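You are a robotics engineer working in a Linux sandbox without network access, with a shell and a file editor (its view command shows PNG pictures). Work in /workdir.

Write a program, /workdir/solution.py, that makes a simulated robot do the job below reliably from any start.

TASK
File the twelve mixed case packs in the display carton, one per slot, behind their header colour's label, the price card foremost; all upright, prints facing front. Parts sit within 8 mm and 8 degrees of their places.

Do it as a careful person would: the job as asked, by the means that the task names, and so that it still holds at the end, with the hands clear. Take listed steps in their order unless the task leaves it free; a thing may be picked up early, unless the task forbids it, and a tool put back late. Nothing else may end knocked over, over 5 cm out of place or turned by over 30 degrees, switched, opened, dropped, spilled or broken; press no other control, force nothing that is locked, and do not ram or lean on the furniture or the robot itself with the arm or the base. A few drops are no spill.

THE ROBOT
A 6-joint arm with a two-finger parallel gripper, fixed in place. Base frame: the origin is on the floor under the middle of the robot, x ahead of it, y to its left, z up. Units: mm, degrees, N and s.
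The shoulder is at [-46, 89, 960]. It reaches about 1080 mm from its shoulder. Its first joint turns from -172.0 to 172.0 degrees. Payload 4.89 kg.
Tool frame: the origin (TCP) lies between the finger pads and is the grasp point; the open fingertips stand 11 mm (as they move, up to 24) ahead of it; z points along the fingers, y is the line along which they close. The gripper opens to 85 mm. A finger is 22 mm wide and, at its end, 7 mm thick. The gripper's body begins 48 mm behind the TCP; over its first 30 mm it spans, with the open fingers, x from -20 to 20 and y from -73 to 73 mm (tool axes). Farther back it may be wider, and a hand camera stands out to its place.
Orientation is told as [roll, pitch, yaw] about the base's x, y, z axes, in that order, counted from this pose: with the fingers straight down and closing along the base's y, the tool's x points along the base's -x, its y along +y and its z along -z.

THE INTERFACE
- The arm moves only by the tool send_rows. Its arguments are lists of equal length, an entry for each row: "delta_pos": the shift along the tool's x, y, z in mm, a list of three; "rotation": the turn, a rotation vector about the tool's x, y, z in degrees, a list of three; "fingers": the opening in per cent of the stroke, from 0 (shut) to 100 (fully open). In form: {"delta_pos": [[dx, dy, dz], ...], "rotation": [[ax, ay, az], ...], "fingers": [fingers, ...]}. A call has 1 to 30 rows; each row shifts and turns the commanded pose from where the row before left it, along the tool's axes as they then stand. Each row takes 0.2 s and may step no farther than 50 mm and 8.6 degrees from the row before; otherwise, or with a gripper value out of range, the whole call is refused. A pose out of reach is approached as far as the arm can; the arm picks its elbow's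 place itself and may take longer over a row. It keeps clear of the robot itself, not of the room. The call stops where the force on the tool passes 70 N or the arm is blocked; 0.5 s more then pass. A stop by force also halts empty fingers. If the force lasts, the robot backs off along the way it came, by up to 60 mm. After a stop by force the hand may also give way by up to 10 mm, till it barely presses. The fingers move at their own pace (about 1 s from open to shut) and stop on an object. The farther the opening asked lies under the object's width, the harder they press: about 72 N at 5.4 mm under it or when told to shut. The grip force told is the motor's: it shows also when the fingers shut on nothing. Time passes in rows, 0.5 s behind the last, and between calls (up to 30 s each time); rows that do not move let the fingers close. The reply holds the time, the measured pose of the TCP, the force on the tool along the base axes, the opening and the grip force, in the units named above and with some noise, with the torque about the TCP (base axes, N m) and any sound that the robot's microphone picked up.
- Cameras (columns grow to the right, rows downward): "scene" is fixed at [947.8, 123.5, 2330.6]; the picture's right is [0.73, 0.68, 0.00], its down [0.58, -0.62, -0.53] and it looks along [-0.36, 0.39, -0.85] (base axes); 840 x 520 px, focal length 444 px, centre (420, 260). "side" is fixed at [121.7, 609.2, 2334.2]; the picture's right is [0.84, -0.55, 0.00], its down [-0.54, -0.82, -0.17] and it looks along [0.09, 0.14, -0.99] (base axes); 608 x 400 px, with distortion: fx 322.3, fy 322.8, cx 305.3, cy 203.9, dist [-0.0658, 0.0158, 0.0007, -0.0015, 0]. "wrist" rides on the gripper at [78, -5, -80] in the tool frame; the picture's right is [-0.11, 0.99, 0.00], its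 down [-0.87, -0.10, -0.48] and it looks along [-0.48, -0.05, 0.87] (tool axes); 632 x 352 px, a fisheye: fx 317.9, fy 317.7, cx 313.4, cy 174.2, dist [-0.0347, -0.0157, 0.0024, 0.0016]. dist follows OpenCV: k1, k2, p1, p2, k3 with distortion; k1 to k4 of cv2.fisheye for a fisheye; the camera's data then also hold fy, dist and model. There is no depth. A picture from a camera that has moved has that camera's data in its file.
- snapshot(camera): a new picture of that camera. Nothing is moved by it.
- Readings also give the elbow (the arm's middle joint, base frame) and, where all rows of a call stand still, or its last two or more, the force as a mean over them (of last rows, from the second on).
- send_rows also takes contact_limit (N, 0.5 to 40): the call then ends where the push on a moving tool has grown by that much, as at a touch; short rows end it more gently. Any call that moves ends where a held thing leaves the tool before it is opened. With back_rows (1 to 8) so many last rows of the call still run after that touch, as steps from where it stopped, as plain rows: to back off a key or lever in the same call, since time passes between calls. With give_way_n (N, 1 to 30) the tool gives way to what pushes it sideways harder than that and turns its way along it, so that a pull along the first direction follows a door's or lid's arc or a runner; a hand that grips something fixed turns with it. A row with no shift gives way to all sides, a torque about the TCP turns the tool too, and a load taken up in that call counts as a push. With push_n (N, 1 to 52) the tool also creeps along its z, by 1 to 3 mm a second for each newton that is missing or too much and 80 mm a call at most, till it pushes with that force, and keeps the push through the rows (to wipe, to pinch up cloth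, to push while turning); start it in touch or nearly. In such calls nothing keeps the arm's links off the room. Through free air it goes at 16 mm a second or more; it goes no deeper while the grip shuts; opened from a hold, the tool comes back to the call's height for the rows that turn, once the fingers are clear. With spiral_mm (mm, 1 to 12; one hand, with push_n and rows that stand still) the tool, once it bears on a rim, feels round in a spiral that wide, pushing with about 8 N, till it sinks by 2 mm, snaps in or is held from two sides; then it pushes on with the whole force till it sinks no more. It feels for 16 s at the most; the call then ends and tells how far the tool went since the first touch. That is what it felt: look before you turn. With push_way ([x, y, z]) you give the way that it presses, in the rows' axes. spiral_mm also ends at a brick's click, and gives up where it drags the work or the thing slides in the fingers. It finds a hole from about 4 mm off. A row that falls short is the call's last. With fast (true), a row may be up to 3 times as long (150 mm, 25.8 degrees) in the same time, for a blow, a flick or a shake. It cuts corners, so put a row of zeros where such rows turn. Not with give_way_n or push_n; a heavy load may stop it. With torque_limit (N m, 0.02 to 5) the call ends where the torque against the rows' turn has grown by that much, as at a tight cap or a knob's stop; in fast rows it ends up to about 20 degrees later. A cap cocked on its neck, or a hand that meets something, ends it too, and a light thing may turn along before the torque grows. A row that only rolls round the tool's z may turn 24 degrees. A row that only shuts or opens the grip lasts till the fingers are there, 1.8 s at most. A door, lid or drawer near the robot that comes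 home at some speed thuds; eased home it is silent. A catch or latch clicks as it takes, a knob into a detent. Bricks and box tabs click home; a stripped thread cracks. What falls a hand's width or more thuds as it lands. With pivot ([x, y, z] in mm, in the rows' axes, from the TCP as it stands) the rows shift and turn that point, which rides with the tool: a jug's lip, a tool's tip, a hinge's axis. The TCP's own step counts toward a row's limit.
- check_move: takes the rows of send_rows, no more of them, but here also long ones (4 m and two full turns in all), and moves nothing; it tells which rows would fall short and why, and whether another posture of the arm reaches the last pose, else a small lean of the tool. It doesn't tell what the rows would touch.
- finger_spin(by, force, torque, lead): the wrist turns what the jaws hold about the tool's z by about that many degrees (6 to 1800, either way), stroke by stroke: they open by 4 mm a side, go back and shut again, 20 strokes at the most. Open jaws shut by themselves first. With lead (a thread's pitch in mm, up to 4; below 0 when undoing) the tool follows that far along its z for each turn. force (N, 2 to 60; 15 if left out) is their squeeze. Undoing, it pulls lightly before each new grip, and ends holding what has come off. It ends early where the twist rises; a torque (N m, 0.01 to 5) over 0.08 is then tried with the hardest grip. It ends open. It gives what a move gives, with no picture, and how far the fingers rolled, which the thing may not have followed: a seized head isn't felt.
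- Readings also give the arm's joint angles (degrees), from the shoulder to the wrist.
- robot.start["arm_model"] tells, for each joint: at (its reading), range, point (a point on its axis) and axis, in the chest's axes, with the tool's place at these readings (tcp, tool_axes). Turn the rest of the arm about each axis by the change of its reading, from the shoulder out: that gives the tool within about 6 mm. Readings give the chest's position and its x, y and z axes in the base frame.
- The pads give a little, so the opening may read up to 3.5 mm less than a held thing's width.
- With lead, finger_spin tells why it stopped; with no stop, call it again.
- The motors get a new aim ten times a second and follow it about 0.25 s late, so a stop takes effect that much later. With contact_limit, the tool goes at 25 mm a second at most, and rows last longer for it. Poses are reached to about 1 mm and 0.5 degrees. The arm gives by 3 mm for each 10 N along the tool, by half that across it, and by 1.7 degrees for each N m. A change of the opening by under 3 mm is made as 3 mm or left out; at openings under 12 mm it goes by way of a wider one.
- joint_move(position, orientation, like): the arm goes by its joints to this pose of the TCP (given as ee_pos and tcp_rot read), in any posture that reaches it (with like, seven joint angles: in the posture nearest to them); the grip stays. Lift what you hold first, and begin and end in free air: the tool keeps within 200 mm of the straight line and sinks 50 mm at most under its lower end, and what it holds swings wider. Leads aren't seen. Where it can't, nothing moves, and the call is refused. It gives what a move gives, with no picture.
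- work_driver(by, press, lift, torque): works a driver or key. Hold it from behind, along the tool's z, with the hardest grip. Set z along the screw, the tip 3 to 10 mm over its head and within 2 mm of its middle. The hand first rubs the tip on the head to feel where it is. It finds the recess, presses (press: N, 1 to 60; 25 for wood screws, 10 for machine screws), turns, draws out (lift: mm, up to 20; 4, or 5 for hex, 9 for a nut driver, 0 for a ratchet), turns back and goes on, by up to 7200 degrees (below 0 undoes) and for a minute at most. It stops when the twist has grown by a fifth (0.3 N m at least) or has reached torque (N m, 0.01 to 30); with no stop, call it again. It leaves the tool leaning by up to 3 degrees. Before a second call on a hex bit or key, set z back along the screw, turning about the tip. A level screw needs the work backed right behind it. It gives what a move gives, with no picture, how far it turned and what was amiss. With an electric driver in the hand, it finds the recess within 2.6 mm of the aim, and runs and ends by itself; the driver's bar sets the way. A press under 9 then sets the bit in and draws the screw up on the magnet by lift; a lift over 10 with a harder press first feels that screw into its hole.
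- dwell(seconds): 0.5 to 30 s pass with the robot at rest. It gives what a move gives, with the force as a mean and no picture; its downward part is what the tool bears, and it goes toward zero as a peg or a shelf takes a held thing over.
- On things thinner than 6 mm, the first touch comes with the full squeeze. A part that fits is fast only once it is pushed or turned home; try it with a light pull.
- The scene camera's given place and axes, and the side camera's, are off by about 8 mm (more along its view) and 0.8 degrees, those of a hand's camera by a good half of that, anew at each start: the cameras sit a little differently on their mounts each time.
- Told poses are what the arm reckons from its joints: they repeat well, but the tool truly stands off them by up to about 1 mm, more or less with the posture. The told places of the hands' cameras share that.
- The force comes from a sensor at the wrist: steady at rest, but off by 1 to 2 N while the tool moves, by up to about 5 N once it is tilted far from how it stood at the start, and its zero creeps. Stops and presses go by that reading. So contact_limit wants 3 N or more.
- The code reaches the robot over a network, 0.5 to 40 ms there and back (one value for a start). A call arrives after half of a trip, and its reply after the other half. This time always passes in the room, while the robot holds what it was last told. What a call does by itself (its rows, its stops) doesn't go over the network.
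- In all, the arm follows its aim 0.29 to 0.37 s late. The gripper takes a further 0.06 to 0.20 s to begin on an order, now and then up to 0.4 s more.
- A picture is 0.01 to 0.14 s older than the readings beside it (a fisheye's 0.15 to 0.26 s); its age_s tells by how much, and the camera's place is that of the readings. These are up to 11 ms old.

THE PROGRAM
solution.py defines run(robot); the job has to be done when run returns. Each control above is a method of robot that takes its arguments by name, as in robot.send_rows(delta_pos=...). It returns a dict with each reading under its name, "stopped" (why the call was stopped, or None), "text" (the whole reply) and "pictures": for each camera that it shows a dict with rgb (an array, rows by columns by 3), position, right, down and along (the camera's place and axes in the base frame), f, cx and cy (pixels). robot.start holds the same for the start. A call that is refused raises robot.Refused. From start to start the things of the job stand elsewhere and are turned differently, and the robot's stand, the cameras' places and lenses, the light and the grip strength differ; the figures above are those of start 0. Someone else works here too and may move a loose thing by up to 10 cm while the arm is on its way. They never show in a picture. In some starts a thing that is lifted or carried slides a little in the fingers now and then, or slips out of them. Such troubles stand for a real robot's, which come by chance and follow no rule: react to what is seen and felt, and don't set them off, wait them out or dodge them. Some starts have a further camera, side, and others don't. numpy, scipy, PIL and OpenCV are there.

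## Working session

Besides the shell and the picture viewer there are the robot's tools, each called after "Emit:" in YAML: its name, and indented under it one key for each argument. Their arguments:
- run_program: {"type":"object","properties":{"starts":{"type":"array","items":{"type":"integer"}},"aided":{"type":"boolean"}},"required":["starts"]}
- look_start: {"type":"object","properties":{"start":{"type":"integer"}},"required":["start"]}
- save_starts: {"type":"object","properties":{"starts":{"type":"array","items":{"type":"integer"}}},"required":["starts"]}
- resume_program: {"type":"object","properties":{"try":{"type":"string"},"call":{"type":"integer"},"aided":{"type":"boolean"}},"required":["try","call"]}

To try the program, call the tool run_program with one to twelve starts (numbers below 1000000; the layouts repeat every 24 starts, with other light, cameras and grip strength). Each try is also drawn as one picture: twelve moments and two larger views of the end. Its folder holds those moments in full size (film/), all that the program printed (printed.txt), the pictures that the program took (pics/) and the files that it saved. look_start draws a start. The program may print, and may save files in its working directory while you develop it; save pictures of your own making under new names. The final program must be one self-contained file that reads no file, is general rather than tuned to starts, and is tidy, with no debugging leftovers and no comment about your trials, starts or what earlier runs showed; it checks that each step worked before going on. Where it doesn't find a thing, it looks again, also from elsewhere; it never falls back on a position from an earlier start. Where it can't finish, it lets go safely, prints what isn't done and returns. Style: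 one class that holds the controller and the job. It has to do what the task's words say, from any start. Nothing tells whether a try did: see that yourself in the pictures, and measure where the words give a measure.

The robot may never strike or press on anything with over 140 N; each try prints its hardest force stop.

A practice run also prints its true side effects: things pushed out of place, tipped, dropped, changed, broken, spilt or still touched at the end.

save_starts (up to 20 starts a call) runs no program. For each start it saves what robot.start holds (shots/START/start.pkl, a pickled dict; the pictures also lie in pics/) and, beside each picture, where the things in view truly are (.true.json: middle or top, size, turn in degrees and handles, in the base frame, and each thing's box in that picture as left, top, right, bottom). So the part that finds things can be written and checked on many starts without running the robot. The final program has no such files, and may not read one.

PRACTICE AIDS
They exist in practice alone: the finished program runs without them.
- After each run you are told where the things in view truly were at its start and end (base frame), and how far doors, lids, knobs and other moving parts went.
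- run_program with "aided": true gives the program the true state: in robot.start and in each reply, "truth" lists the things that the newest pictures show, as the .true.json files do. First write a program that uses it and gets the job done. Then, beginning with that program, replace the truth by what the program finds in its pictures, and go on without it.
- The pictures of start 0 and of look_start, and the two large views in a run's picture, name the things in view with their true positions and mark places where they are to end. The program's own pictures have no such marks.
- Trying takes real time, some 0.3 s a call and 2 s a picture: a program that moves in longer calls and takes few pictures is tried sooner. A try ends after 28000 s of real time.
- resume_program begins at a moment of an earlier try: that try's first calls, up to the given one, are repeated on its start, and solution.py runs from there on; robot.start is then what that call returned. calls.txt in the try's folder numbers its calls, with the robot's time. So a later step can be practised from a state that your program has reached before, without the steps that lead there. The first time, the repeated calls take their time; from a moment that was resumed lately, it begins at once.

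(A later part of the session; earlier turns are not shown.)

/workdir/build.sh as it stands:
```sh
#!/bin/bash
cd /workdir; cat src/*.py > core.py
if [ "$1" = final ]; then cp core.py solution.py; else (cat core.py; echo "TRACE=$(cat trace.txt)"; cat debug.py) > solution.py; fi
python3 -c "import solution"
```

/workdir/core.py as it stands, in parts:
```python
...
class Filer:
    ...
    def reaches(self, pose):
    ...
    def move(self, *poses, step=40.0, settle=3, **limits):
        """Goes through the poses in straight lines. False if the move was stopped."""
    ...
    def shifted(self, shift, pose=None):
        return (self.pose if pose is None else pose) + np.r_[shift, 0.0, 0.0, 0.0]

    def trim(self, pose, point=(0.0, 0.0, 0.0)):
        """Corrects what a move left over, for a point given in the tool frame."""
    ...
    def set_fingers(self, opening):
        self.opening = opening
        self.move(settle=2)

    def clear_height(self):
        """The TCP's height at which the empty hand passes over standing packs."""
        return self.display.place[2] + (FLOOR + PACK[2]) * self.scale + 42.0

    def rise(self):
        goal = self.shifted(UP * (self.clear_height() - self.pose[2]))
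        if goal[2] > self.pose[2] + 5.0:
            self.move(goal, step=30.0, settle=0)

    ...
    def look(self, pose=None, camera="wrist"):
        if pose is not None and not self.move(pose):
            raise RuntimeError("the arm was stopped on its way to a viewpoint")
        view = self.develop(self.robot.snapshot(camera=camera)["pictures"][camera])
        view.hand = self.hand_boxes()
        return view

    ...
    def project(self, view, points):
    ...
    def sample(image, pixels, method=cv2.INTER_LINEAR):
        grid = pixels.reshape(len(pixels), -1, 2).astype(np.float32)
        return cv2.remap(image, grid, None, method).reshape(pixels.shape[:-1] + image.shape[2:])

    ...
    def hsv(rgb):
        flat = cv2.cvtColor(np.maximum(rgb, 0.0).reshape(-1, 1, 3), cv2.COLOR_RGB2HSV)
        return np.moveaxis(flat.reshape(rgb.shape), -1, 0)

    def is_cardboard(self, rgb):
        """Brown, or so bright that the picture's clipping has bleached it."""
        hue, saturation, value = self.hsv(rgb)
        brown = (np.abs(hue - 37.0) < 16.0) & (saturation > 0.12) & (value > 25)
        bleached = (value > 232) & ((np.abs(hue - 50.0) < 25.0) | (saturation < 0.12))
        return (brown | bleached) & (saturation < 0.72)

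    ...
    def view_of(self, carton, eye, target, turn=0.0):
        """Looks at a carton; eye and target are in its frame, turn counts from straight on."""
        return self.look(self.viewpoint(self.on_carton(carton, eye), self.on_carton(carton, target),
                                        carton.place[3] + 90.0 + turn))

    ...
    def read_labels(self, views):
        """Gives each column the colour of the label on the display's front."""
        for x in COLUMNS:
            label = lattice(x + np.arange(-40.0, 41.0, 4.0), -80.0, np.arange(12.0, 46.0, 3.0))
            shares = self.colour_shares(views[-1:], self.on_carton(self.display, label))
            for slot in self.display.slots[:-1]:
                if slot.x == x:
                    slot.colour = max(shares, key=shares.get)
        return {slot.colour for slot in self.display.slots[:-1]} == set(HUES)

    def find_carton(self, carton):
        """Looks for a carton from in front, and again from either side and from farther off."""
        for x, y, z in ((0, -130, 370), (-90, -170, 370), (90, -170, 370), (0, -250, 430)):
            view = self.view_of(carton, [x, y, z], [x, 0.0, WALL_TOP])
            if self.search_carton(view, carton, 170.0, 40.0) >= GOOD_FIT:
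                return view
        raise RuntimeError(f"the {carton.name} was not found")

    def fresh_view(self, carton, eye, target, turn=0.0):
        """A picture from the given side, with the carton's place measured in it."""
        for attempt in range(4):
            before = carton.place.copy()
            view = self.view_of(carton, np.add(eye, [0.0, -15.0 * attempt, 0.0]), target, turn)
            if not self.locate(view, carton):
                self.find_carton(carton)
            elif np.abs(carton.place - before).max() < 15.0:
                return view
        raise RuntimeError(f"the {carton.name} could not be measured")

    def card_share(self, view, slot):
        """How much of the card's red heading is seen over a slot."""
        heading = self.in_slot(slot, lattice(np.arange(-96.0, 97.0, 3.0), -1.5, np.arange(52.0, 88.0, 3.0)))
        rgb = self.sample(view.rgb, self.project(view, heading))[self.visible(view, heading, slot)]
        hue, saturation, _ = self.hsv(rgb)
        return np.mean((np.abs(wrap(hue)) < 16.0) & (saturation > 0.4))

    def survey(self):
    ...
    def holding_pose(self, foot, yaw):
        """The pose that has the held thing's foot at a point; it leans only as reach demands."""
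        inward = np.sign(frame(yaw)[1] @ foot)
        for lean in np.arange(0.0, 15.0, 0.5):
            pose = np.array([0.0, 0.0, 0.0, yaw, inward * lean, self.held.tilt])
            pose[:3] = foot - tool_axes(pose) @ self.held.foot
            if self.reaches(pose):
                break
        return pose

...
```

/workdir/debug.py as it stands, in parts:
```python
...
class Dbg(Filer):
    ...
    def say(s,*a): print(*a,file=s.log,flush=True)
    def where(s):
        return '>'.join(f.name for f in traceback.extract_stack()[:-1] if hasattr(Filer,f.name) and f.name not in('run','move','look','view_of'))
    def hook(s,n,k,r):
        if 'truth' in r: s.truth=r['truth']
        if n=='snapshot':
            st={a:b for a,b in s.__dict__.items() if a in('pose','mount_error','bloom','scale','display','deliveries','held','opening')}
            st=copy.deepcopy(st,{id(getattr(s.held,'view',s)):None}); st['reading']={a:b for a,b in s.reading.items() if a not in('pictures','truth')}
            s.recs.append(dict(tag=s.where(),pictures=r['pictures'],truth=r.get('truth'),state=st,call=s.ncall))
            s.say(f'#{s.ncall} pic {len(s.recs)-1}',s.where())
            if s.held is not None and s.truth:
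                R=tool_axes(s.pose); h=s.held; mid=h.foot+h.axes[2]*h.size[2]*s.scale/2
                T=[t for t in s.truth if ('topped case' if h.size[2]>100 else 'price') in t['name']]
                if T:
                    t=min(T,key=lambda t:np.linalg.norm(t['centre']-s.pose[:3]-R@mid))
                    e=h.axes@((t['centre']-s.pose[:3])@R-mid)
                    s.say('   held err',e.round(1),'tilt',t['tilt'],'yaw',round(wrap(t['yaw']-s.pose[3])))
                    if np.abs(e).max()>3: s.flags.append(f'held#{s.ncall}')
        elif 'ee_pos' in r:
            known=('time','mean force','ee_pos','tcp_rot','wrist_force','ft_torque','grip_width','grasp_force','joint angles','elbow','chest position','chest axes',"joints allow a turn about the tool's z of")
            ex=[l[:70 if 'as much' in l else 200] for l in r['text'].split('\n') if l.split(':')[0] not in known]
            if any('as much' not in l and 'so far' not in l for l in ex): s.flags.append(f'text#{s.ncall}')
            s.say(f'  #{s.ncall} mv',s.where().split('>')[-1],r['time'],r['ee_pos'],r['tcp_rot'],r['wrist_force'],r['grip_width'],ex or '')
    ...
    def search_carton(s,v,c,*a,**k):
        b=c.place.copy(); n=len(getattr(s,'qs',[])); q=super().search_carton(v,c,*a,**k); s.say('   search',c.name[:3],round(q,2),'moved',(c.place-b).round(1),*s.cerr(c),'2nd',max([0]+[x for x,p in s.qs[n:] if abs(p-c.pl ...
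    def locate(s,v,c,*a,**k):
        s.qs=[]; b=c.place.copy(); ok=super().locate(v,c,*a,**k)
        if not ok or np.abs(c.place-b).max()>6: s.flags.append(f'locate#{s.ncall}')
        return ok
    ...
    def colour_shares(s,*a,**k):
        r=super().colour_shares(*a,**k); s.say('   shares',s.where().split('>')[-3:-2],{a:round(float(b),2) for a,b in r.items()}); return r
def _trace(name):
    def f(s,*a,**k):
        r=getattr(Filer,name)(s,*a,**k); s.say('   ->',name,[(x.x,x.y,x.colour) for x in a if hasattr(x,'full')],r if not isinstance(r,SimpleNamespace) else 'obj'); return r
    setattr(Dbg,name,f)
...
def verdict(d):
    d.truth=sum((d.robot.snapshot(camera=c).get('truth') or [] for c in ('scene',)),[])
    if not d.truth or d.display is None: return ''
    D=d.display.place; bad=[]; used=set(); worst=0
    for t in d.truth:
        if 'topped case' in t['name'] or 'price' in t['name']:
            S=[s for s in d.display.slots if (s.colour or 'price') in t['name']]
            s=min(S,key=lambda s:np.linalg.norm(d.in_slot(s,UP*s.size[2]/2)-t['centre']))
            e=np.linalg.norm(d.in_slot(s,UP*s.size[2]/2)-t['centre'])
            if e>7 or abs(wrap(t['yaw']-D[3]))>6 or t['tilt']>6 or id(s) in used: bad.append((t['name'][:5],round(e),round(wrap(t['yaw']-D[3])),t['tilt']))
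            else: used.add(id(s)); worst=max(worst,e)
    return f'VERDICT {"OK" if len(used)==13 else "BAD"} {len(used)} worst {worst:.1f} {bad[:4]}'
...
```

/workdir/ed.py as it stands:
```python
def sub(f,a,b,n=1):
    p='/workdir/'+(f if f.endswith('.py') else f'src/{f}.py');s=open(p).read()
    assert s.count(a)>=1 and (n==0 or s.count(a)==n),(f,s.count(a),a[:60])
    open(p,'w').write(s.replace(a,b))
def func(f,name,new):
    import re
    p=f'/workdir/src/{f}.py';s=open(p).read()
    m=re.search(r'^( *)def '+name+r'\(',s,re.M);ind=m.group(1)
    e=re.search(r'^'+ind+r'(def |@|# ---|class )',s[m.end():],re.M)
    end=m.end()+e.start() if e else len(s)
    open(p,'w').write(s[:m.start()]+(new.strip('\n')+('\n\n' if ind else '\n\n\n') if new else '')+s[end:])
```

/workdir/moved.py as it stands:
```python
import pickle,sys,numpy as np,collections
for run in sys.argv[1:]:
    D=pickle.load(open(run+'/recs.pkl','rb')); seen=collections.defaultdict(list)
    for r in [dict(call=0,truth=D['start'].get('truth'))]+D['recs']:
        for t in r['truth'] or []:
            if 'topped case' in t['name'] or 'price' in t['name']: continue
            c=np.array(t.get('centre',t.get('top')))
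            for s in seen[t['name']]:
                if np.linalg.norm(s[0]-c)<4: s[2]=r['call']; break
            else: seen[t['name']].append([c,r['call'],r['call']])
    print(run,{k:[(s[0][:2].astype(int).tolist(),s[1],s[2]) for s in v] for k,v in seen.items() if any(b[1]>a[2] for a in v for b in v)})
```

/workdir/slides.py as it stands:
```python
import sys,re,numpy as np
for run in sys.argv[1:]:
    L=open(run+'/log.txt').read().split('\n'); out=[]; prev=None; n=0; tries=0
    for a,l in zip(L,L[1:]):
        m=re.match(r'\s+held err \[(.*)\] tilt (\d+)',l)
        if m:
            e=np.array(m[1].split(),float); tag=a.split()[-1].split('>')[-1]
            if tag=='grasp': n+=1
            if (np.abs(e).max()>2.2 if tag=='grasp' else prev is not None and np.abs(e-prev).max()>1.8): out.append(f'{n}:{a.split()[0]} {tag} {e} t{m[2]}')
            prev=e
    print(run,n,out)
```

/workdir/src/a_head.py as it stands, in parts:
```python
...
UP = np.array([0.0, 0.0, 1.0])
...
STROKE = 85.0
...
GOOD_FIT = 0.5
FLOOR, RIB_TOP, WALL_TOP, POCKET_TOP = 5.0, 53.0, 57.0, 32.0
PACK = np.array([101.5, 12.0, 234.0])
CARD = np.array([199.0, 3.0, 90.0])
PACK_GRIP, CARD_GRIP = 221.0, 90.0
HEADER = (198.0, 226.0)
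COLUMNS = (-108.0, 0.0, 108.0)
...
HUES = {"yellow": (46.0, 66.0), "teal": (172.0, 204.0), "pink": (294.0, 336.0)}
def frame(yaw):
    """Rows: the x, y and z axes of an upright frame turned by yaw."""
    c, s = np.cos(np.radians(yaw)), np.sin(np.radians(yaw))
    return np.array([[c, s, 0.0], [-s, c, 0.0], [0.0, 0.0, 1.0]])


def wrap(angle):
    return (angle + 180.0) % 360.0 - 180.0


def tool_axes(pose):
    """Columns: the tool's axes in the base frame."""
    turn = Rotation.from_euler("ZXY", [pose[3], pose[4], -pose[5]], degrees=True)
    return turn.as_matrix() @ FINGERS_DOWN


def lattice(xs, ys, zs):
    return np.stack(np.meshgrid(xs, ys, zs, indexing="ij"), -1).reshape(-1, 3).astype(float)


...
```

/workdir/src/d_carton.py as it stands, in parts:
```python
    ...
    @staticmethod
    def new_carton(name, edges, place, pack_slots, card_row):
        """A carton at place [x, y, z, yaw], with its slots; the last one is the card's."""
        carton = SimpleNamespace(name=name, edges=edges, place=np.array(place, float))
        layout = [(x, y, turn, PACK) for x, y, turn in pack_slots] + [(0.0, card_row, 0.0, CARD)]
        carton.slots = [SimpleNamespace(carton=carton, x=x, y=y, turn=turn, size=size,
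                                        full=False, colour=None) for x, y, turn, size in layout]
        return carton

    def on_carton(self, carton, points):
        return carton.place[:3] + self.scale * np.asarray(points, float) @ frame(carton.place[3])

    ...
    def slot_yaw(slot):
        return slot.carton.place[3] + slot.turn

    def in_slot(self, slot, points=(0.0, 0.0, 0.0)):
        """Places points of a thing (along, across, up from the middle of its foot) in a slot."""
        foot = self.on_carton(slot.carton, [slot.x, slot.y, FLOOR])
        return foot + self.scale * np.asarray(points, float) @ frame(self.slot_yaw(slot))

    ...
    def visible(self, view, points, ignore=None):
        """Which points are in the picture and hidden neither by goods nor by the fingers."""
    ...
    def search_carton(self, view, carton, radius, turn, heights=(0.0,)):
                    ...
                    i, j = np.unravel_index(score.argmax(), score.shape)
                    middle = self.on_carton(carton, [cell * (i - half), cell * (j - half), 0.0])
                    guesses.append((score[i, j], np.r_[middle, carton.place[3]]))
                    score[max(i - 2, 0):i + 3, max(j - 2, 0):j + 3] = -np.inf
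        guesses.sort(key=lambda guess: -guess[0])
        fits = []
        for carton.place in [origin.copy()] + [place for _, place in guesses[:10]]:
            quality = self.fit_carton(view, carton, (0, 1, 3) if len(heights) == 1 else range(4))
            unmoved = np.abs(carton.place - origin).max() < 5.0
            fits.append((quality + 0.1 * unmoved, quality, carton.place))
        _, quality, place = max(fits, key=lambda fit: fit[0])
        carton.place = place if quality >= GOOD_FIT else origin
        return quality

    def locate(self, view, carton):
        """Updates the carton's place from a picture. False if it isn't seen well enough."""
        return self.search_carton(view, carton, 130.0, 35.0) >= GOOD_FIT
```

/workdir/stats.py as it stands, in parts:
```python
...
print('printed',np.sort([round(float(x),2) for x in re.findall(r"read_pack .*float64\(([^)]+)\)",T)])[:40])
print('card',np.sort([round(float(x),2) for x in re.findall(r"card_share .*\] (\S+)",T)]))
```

```bash
cd /workdir && cat > p.py <<'E'
from ed import *
func('d_carton','locate','''
    def locate(self, view, carton):
        """Updates the carton's place from a picture. True if it is seen where it was expected."""
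        before = carton.place.copy()
        found = self.search_carton(view, carton, 160.0, 40.0) >= GOOD_FIT
        return found and same_place(carton.place, before)
''')
sub('d_carton','''            unmoved = np.abs(carton.place - origin).max() < 5.0
            fits.append((quality + 0.1 * unmoved, quality, carton.place))''','''            fits.append((quality + 0.1 * same_place(carton.place, origin), quality, carton.place))''')
sub('a_head','''def tool_axes(pose):''','''def same_place(one, other):
    return np.abs(one - other).max() < 5.0


def tool_axes(pose):''')
func('e_survey','find_carton','''
    def find_carton(self, carton):
        """Looks for a carton from above, till two pictures agree on its place."""
        for x, y, z in 2 * ((-95, -70, 370), (95, -70, 370), (-130, -150, 400), (130, -150, 400)):
            if self.locate(self.view_of(carton, [x, y, z], [x, 0.0, WALL_TOP]), carton):
                return
        raise RuntimeError(f"the {carton.name} was not found")
''')
func('e_survey','fresh_view','')
func('e_survey','card_share','')
sub('e_survey','''            self.find_carton(carton)
            pocket = carton.slots[-1]
            view = self.fresh_view(carton, [0.0, -280.0, 320.0], [0.0, -20.0, 90.0])
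            pocket.full = self.card_share(view, pocket) > 0.3
''','''            self.find_carton(carton)
            carton.card.full = self.inspect(carton.card) is not None

''')
func('d_carton','new_carton','''
    def new_carton(name, edges, place, pack_slots, card_row):
        """A carton at place [x, y, z, yaw]; its packs' slots are listed in working order."""
        carton = SimpleNamespace(name=name, edges=edges, place=np.array(place, float))
        layout = [(x, y, turn, PACK) for x, y, turn in pack_slots] + [(0.0, card_row, 0.0, CARD)]
        carton.slots = [SimpleNamespace(carton=carton, x=x, y=y, turn=turn, size=size, kind="card",
                                        full=False, checked=False) for x, y, turn, size in layout]
        *carton.packs, carton.card = carton.slots
        return carton
''')
sub('e_survey','''            for slot in self.display.slots[:-1]:
                if slot.x == x:
                    slot.colour = max(shares, key=shares.get)
        return {slot.colour for slot in self.display.slots[:-1]} == set(HUES)''','''            for slot in self.display.packs:
                if slot.x == x:
                    slot.kind = max(shares, key=shares.get)
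        return {slot.kind for slot in self.display.packs} == set(HUES)''')
sub('debug.py',"(s.colour or 'price')","s.kind")
sub('debug.py',"x.colour","x.kind")
sub('debug.py',"if not ok or np.abs(c.place-b).max()>6: s.flags","if not ok and 'survey' not in s.where(): s.flags")
E
python3 p.py
cat > src/f_job.py <<'E'
    # ---------------------------------------------------------------- reading the goods

    def header_colour(self, views, slot):
        header = lattice(np.arange(-42.0, 43.0, 3.0), 0.0, np.arange(*HEADER, 2.0))
        shares = self.colour_shares(views, self.in_slot(slot, header), slot)
        colour = max(shares, key=shares.get)
        return colour if shares[colour] > 0.4 else None

    def face_colours(self, view, slot, half_width, low, high):
        face = self.in_slot(slot, lattice(np.arange(-half_width, half_width, 2.0), 0.0,
                                          np.arange(low, high, 2.0)))
        seen = self.visible(view, face, slot)
        return self.sample(view.rgb, self.project(view, face))[seen if seen.any() else ~seen]

    def read_pack(self, slot, attempt):
        """Looks at a pack's free side: the print is coloured, the back is grey."""
        distance = (175.0, 210.0, 150.0)[attempt]
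        if slot.carton is self.display:
            side, eye, turn = 1.0, [slot.x, slot.y - distance, 345.0], 0.0
        else:
            side = np.sign(slot.carton.packs[0].x)
            eye, turn = [slot.x + distance * side, -115.0 + 30.0 * attempt, 345.0], 50.0 * side
        view = self.view_of(slot.carton, eye, [slot.x, slot.y, 130.0], turn)
        colour, rgb = self.header_colour([view], slot), self.face_colours(view, slot, 28, 90, 165)
        printed = np.mean((self.hsv(rgb)[1] > 0.2) & ~self.is_cardboard(rgb))
        if colour is None or (attempt < 2 and 0.2 < printed < 0.5):
            return None
        return colour, 0.0 if (printed > 0.35) == (side > 0) else 180.0

    def read_card(self, slot, attempt):
        """Looks for the card's red heading, from the front and at last from behind."""
        side = np.sign(slot.carton.packs[0].x)
        eye, turn = (([0, -280, 320], 0), ([40 * side, -230, 340], 0),
                     ([220 * side, 0, 340], 90 * side))[attempt]
        view = self.view_of(slot.carton, eye, [0.0, -20.0, CARD[2]], turn)
        hue, saturation, _ = self.hsv(self.face_colours(view, slot, 96, 56, 88))
        if np.mean((np.abs(wrap(hue)) < 16.0) & (saturation > 0.35)) < 0.2:
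            return None
        return "card", 180.0 if turn else 0.0

    def inspect(self, slot):
        """The kind of thing in a slot and by how much it is turned in it, or None."""
        self.opening = STROKE
        for attempt in range(3):
            if attempt == 1:
                self.find_carton(slot.carton)
            seen = (self.read_card if slot is slot.carton.card else self.read_pack)(slot, attempt)
            if seen is not None:
                return seen
        return None

    # ---------------------------------------------------------------- handling

    def is_holding(self):
        return self.opening == 0.0 and 0.8 < self.reading["grip_width"] < 6.0

    @staticmethod
    def lift_height(slot):
        """How far the foot of a slot's thing has to be up to travel sideways."""
        if slot is slot.carton.card:
            return PACK[2] + 20.0
        return CARD[2] + 18.0 if slot.carton.card.full else HOVER

    @staticmethod
    def grip_point(slot):
        """The middle of the top edge; beside a pack's end, as near to it as the hand gets."""
        if slot is not slot.carton.card:
            return np.array([0.0, 0.0, PACK_GRIP])
        side = np.sign(slot.carton.packs[0].x)
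        room = [side * pack.x + 48.0 for pack in slot.carton.packs if pack.full and pack.turn]
        return np.array([side * max([0.0] + room), 0.0, CARD_GRIP])

    def grasp(self, slot):
        """Takes what stands in the slot. False if that failed or the carton has been moved."""
        is_card, grip = slot is slot.carton.card, self.grip_point(slot)
        x = slot.x + grip[0]
        for aside in (0.0, 2.5, -2.5, 5.0, -5.0):
            self.opening = 18.0 if is_card else 34.0 * self.scale - 7.0
            view = self.view_of(slot.carton, [x, slot.y - 80, 350], [x, slot.y + 10, WALL_TOP])
            if not self.locate(view, slot.carton):
                self.find_carton(slot.carton)
                return False
            pose = np.r_[self.in_slot(slot, grip + [0.0, aside, 0.0]), self.slot_yaw(slot), 0, 0]
            lift = UP * self.lift_height(slot) * self.scale
            while pose[5] < 25.0 and not (is_card or self.reaches(self.shifted(lift, pose))):
                pose[5] += 1.0
            above = self.shifted(UP * 42.0, pose)
            self.move(self.shifted(UP * (self.clear_height() - pose[2]), pose), settle=0)
            if self.move(above, contact_limit=4.0):
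                self.trim(above)
                if self.move(pose, step=3.0, settle=1, contact_limit=3.5) and self.close_on(slot):
                    return True
            self.rise()
        return False

    def close_on(self, slot):
        """Shuts the fingers and notes how the thing sits in them."""
        foot = (self.in_slot(slot) - self.pose[:3]) @ tool_axes(self.pose) * [1.0, 0.0, 1.0]
        opening, tilt = self.opening, self.pose[5]
        self.set_fingers(0.0)
        if not self.is_holding():
            self.set_fingers(opening)
            return False
        self.held = SimpleNamespace(size=slot.size, foot=foot, tilt=tilt,
                                    axes=tool_axes([0.0, 0.0, 0.0, 0.0, 0.0, tilt]))
        slot.full = False
        self.look()
        return True

    def holding_pose(self, foot, yaw):
        """The pose that has the held thing's foot at a point; it leans only as reach demands."""
        inward = np.sign(frame(yaw)[1] @ foot)
        for lean in np.arange(0.0, 15.0, 0.5):
            pose = np.array([0.0, 0.0, 0.0, yaw, inward * lean, self.held.tilt])
            pose[:3] = foot - tool_axes(pose) @ self.held.foot
            if self.reaches(pose):
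                break
        return pose

    def held_foot(self):
        return self.pose[:3] + tool_axes(self.pose) @ self.held.foot

    def route(self, source, target, yaw):
        """The foot's places and yaws on the way: the card goes over the packs, a pack in front."""
        stops = [self.in_slot(slot, UP * self.lift_height(slot)) for slot in (source, target)]
        if source is not source.carton.card:
            packs = [slot for carton in (source.carton, target.carton) for slot in carton.packs]
            corners = [self.in_slot(slot, lattice([-51, 51], [-12, 12], 0)) for slot in packs
                       if slot.full]
            back = frame(self.display.place[3])[1]
            lane = min([stop @ back for stop in stops]
                       + [(corner @ back).min() - 72.0 * self.scale for corner in corners])
            fronts = [-frame(slot.carton.place[3])[1] for slot in (source, target)]
            ends = np.array([stop + front * (lane - stop @ back) / (front @ back)
                             for stop, front in zip(stops, fronts)])
            ends[:, 2] = ends[:, 2].max()
            stops[1:1] = ends
        yaws = np.repeat([self.pose[3], yaw], len(stops) // 2)
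        return [*zip(stops, yaws), (self.in_slot(target, UP * HOVER), yaw)]

    def carry(self, source, target, turn):
        lift = (self.in_slot(source, UP * HOVER) - self.held_foot()) * UP
        if not self.move(self.shifted(lift), step=15.0, settle=0):
            return False
        route = self.route(source, target, self.slot_yaw(target) + turn)
        return self.move(*(self.holding_pose(*stop) for stop in route)) and self.is_holding()

    def insert(self, slot, turn):
        """Lowers the held thing into the slot, feeling along it for the mouth."""
        for along in sorted(np.arange(-6, 7) * 2.2, key=abs):
            self.locate(self.look(), slot.carton)
            poses = [self.holding_pose(self.in_slot(slot, [along, 0.0, z]),
                                       self.slot_yaw(slot) + turn) for z in (HOVER - 8, 42.0, 0.0)]
            self.move(poses[0])
            self.trim(poses[0], self.held.foot)
            for way, step in zip(np.diff(poses, axis=0), (0.9, 2.0)):
                if not self.move(self.pose + way, step=step, settle=0, contact_limit=3.0):
                    break
            if not self.is_holding():
                return False
            if (self.held_foot() - self.in_slot(slot))[2] < 20.0:
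                return True
            self.move(self.shifted(UP * (poses[0][2] - self.pose[2])), step=10.0)
        return False

    def release(self):
        self.set_fingers(16.0)
        self.held = None
        self.rise()

    def transfer(self, source, target, turn):
        """Brings the held thing to the target, or else back. A lost one is looked for next."""
        if self.carry(source, target, turn) and self.insert(target, turn):
            target.full = True
        elif self.is_holding() and self.carry(target, source, 0.0) and self.insert(source, 0.0):
            source.full = True
        elif self.is_holding():
            raise RuntimeError("the held thing goes into neither slot")
        else:
            foot = self.held_foot()
            min(source, target, key=lambda s: np.linalg.norm(self.in_slot(s) - foot)).full = True
        self.release()

    # ---------------------------------------------------------------- the job

    def next_source(self):
        """What was just filed, for a check; else the card's carton, from its inner end on."""
        for slot in self.display.slots:
            if slot.full and not slot.checked:
                return slot
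        for carton in sorted(self.deliveries, key=lambda carton: not carton.card.full):
            waiting = [slot for slot in carton.packs if slot.full]
            if carton.card.full and len(waiting) <= 2:
                return carton.card
            if waiting:
                return waiting[0]
        return None

    def file(self, source):
        """Reads what stands in a slot and, unless it is right there, takes it to its place."""
        seen = self.inspect(source)
        if seen is None:
            source.full = False
            return
        kind, turn = seen
        if source.carton is self.display and seen == (source.kind, 0.0):
            source.checked = True
            return
        free = [s for s in self.display.slots if s.kind == kind and (s is source or not s.full)]
        if not free:
            raise RuntimeError(f"no {kind} slot is free")
        cards = [carton.card for carton in self.deliveries if carton.card.full]
        if cards and kind != "card" and free[0].y < 0.0:
            self.file(cards[0])  # The front rows would leave the hand no room for the card.
        elif self.grasp(source):
            self.transfer(source, free[0], turn)

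    def run(self):
        self.survey()
        for _ in range(60):
            source = self.next_source()
            if source is None:
                break
            self.file(source)
E
python3 - <<'E'
import sys; sys.path.insert(0,'/workdir')
from ed import *
sub('a_head','HEADER = (','HOVER = 74.0\nHEADER = (')
sub('debug.py','''def _trace(name):''','''    def face_colours(s,v,slot,*a):
        rgb=super().face_colours(v,slot,*a); h,sa,_=s.hsv(rgb)
        T=[t for t in s.truth if np.linalg.norm(np.array(t.get('centre',0))-s.in_slot(slot,UP*slot.size[2]/2))<12]
        tr=round(abs(wrap(T[0]['yaw']-s.slot_yaw(slot)))) if T else None
        s.say('   face',*(('card',np.mean((np.abs(wrap(h)) < 16.0) & (sa > 0.35)).round(2)) if slot is slot.carton.card else ('pack',np.mean((sa > 0.2) & ~s.is_cardboard(rgb)).round(2))),len(rgb),'true',tr); return rgb
def _trace(name):''')
E
echo "['likely_bearing','inspect','grasp','carry','insert']" > trace.txt; sed -i "s/tag=='grasp'/tag in('grasp','close_on')/g" slides.py; ./build.sh
```

```text
(no output)
```

Emit:
run_program:
  starts: [4,8]
  aided: true

```text
start 4: the program ran to its end; ended at 658 s after 324 calls; force stops 0; side effects: none; picture: runs/011_start4/film.png
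truly, at the start (base frame, mm): yellow-topped case pack middle [496.0, 770.0, 868.0], turned 39.0 degrees; teal-topped case pack middle [514.0, 748.0, 868.0], turned 39.0 degrees; pink-topped case pack middle [539.0, 717.0, 868.0], turned 39.0 degrees; pink-topped case pack middle [556.0, 695.0, 868.0], turned 39.0 degrees; yellow-topped case pack middle [578.0, 669.0, 868.0], turned 39.0 degrees; teal-topped case pack middle [599.0, 642.0, 868.0], turned 39.0 degrees; pink-topped case pack middle [826.0, 286.0, 868.0], turned -140.0 degrees; yellow-topped case pack middle [852.0, 255.0, 868.0], turned -140.0 degrees; teal-topped case pack middle [870.0, 234.0, 868.0], turned -140.0 degrees; yellow-topped case pack middle [917.0, 178.0, 868.0], turned 40.0 degrees; teal-topped case pack middle [935.0, 156.0, 868.0], turned -140.0 degrees; pink-topped case pack middle [896.0, 203.0, 868.0], turned 40.0 degrees; price card middle [818.0, 165.0, 795.0], turned -50.0 degrees
truly, at the end (base frame, mm): yellow-topped case pack middle [626.0, 527.0, 868.0], turned -51.0 degrees; teal-topped case pack middle [761.0, 357.0, 868.0], turned -52.0 degrees; pink-topped case pack middle [668.0, 423.0, 868.0], turned -51.0 degrees; pink-topped case pack middle [688.0, 437.0, 868.0], turned -51.0 degrees; yellow-topped case pack middle [645.0, 542.0, 868.0], turned -51.0 degrees; teal-topped case pack middle [780.0, 373.0, 868.0], turned -51.0 degrees; pink-topped case pack middle [742.0, 481.0, 868.0], turned -51.0 degrees; yellow-topped case pack middle [673.0, 568.0, 868.0], turned -51.0 degrees; teal-topped case pack middle [805.0, 396.0, 868.0], turned -51.0 degrees; yellow-topped case pack middle [601.0, 508.0, 868.0], turned -51.0 degrees; teal-topped case pack middle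 [733.0, 335.0, 868.0], turned -51.0 degrees; pink-topped case pack middle [716.0, 461.0, 868.0], turned -52.0 degrees; price card middle [645.0, 404.0, 795.0], turned -51.0 degrees; display carton middle [696.0, 446.0, 774.0], turned -51.0 degrees; delivery carton middle [869.0, 207.0, 774.0], turned -50.0 degrees
VERDICT OK 13 worst 5.1 [] ['held#247', 'held#270', 'held#277']

start 8: the program ran to its end; ended at 688 s after 332 calls; force stops 0; side effects: none; picture: runs/011_start8/film.png
truly, at the start (base frame, mm): yellow-topped case pack middle [263.0, 780.0, 879.0], turned 54.0 degrees; teal-topped case pack middle [317.0, 740.0, 879.0], turned 54.0 degrees; pink-topped case pack middle [816.0, 391.0, 879.0], turned -142.0 degrees; pink-topped case pack middle [879.0, 312.0, 879.0], turned -142.0 degrees; yellow-topped case pack middle [345.0, 720.0, 879.0], turned 54.0 degrees; teal-topped case pack middle [774.0, 444.0, 879.0], turned -142.0 degrees; pink-topped case pack middle [836.0, 366.0, 879.0], turned -142.0 degrees; yellow-topped case pack middle [371.0, 701.0, 879.0], turned 54.0 degrees; teal-topped case pack middle [235.0, 800.0, 879.0], turned 54.0 degrees; yellow-topped case pack middle [794.0, 419.0, 879.0], turned -142.0 degrees; teal-topped case pack middle [290.0, 760.0, 879.0], turned 54.0 degrees; pink-topped case pack middle [857.0, 339.0, 879.0], turned -142.0 degrees; price card middle [759.0, 330.0, 808.0], turned -52.0 degrees; display carton middle [545.0, 558.0, 786.0], turned -39.0 degrees; delivery carton middle [296.0, 734.0, 786.0], turned -36.0 degrees; packed phone case middle [726.0, 728.0, 764.0], turned -47.0 degrees
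truly, at the end (base frame, mm): yellow-topped case pack middle [434.0, 593.0, 880.0], turned -39.0 degrees; teal-topped case pack middle [644.0, 505.0, 880.0], turned -39.0 degrees; pink-topped case pack middle [584.0, 603.0, 879.0], turned -39.0 degrees; pink-topped case pack middle [518.0, 525.0, 879.0], turned -39.0 degrees; yellow-topped case pack middle [453.0, 618.0, 880.0], turned -39.0 degrees; teal-topped case pack middle [665.0, 536.0, 880.0], turned -39.0 degrees; pink-topped case pack middle [558.0, 574.0, 879.0], turned -39.0 degrees; yellow-topped case pack middle [479.0, 646.0, 880.0], turned -39.0 degrees; teal-topped case pack middle [603.0, 457.0, 880.0], turned -39.0 degrees; yellow-topped case pack middle [498.0, 669.0, 880.0], turned -39.0 degrees; teal-topped case pack middle [624.0, 481.0, 880.0], turned -39.0 degrees; pink-topped case pack middle [544.0, 553.0, 879.0], turned -39.0 degrees; price card middle [505.0, 507.0, 808.0], turned -39.0 degrees; display carton middle [545.0, 558.0, 786.0], turned -39.0 degrees; delivery carton middle [296.0, 733.0, 786.0], turned -36.0 degrees; packed phone case middle [726.0, 728.0, 764.0], turned -47.0 degrees
VERDICT OK 13 worst 4.3 [] ['locate#322']
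```

```bash
cd /workdir; python3 slides.py runs/011*; python3 moved.py runs/011*; grep -A2 "#322 " runs/011_start8/log.txt | cut -c1-200; grep -h "face" runs/011*/log.txt | sort | awk '{printf "%s:%s:%s ", $2,$3,$6}'
```

```text
runs/011_start4 13 ['2:#74 insert [ 0.5 -0.6 -2.8] t0', '10:#247 insert [ 0.5  0.  -5.6] t0', '11:#270 insert [ 1.6  0.4 -4.9] t0']
runs/011_start8 13 []
runs/011_start4 {}
runs/011_start8 {}
#322 pic 80 file>transfer>insert
   held err [-0.2  0.3  0.7] tilt 0 yaw -180
   search dis 0.13 moved [0. 0. 0. 0.] err [ 0.8  0.7 -0.6 -0.1] 2nd 0.13
card:0.0:None card:0.0:None card:0.0:None card:0.0:None card:0.0:None card:0.0:None card:0.49:0 card:0.49:0 card:0.49:0 card:0.55:0 card:0.55:0 card:0.55:0 pack:0.0:0 pack:0.0:0 pack:0.72:0 pack:0.73:0 pack:0.74:0 pack:0.76:0 pack:0.76:0 pack:0.77:0 pack:0.77:0 pack:0.77:180 pack:0.78:0 pack:0.78:0 pack:0.78:0 pack:0.78:0 pack:0.79:0 pack:0.8:0 pack:0.8:0 pack:0.81:0 pack:0.81:180 pack:0.82:0 pack:0.82:0 pack:0.82:0 pack:0.82:0 pack:0.82:0 pack:0.82:0 pack:0.82:180 pack:0.83:0 pack:0.83:0 pack:0.83:0 pack:0.83:0 pack:0.83:0 pack:0.83:180 pack:0.83:180 pack:0.83:180 pack:0.84:0 pack:0.84:0 pack:0.84:0 pack:0.84:0 pack:0.84:1 pack:0.84:180 pack:0.85:0 pack:0.85:0 pack:0.85:0 pack:0.86:0 pack:0.86:0 pack:0.87:180 pack:0.87:180 pack:0.87:180 
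```

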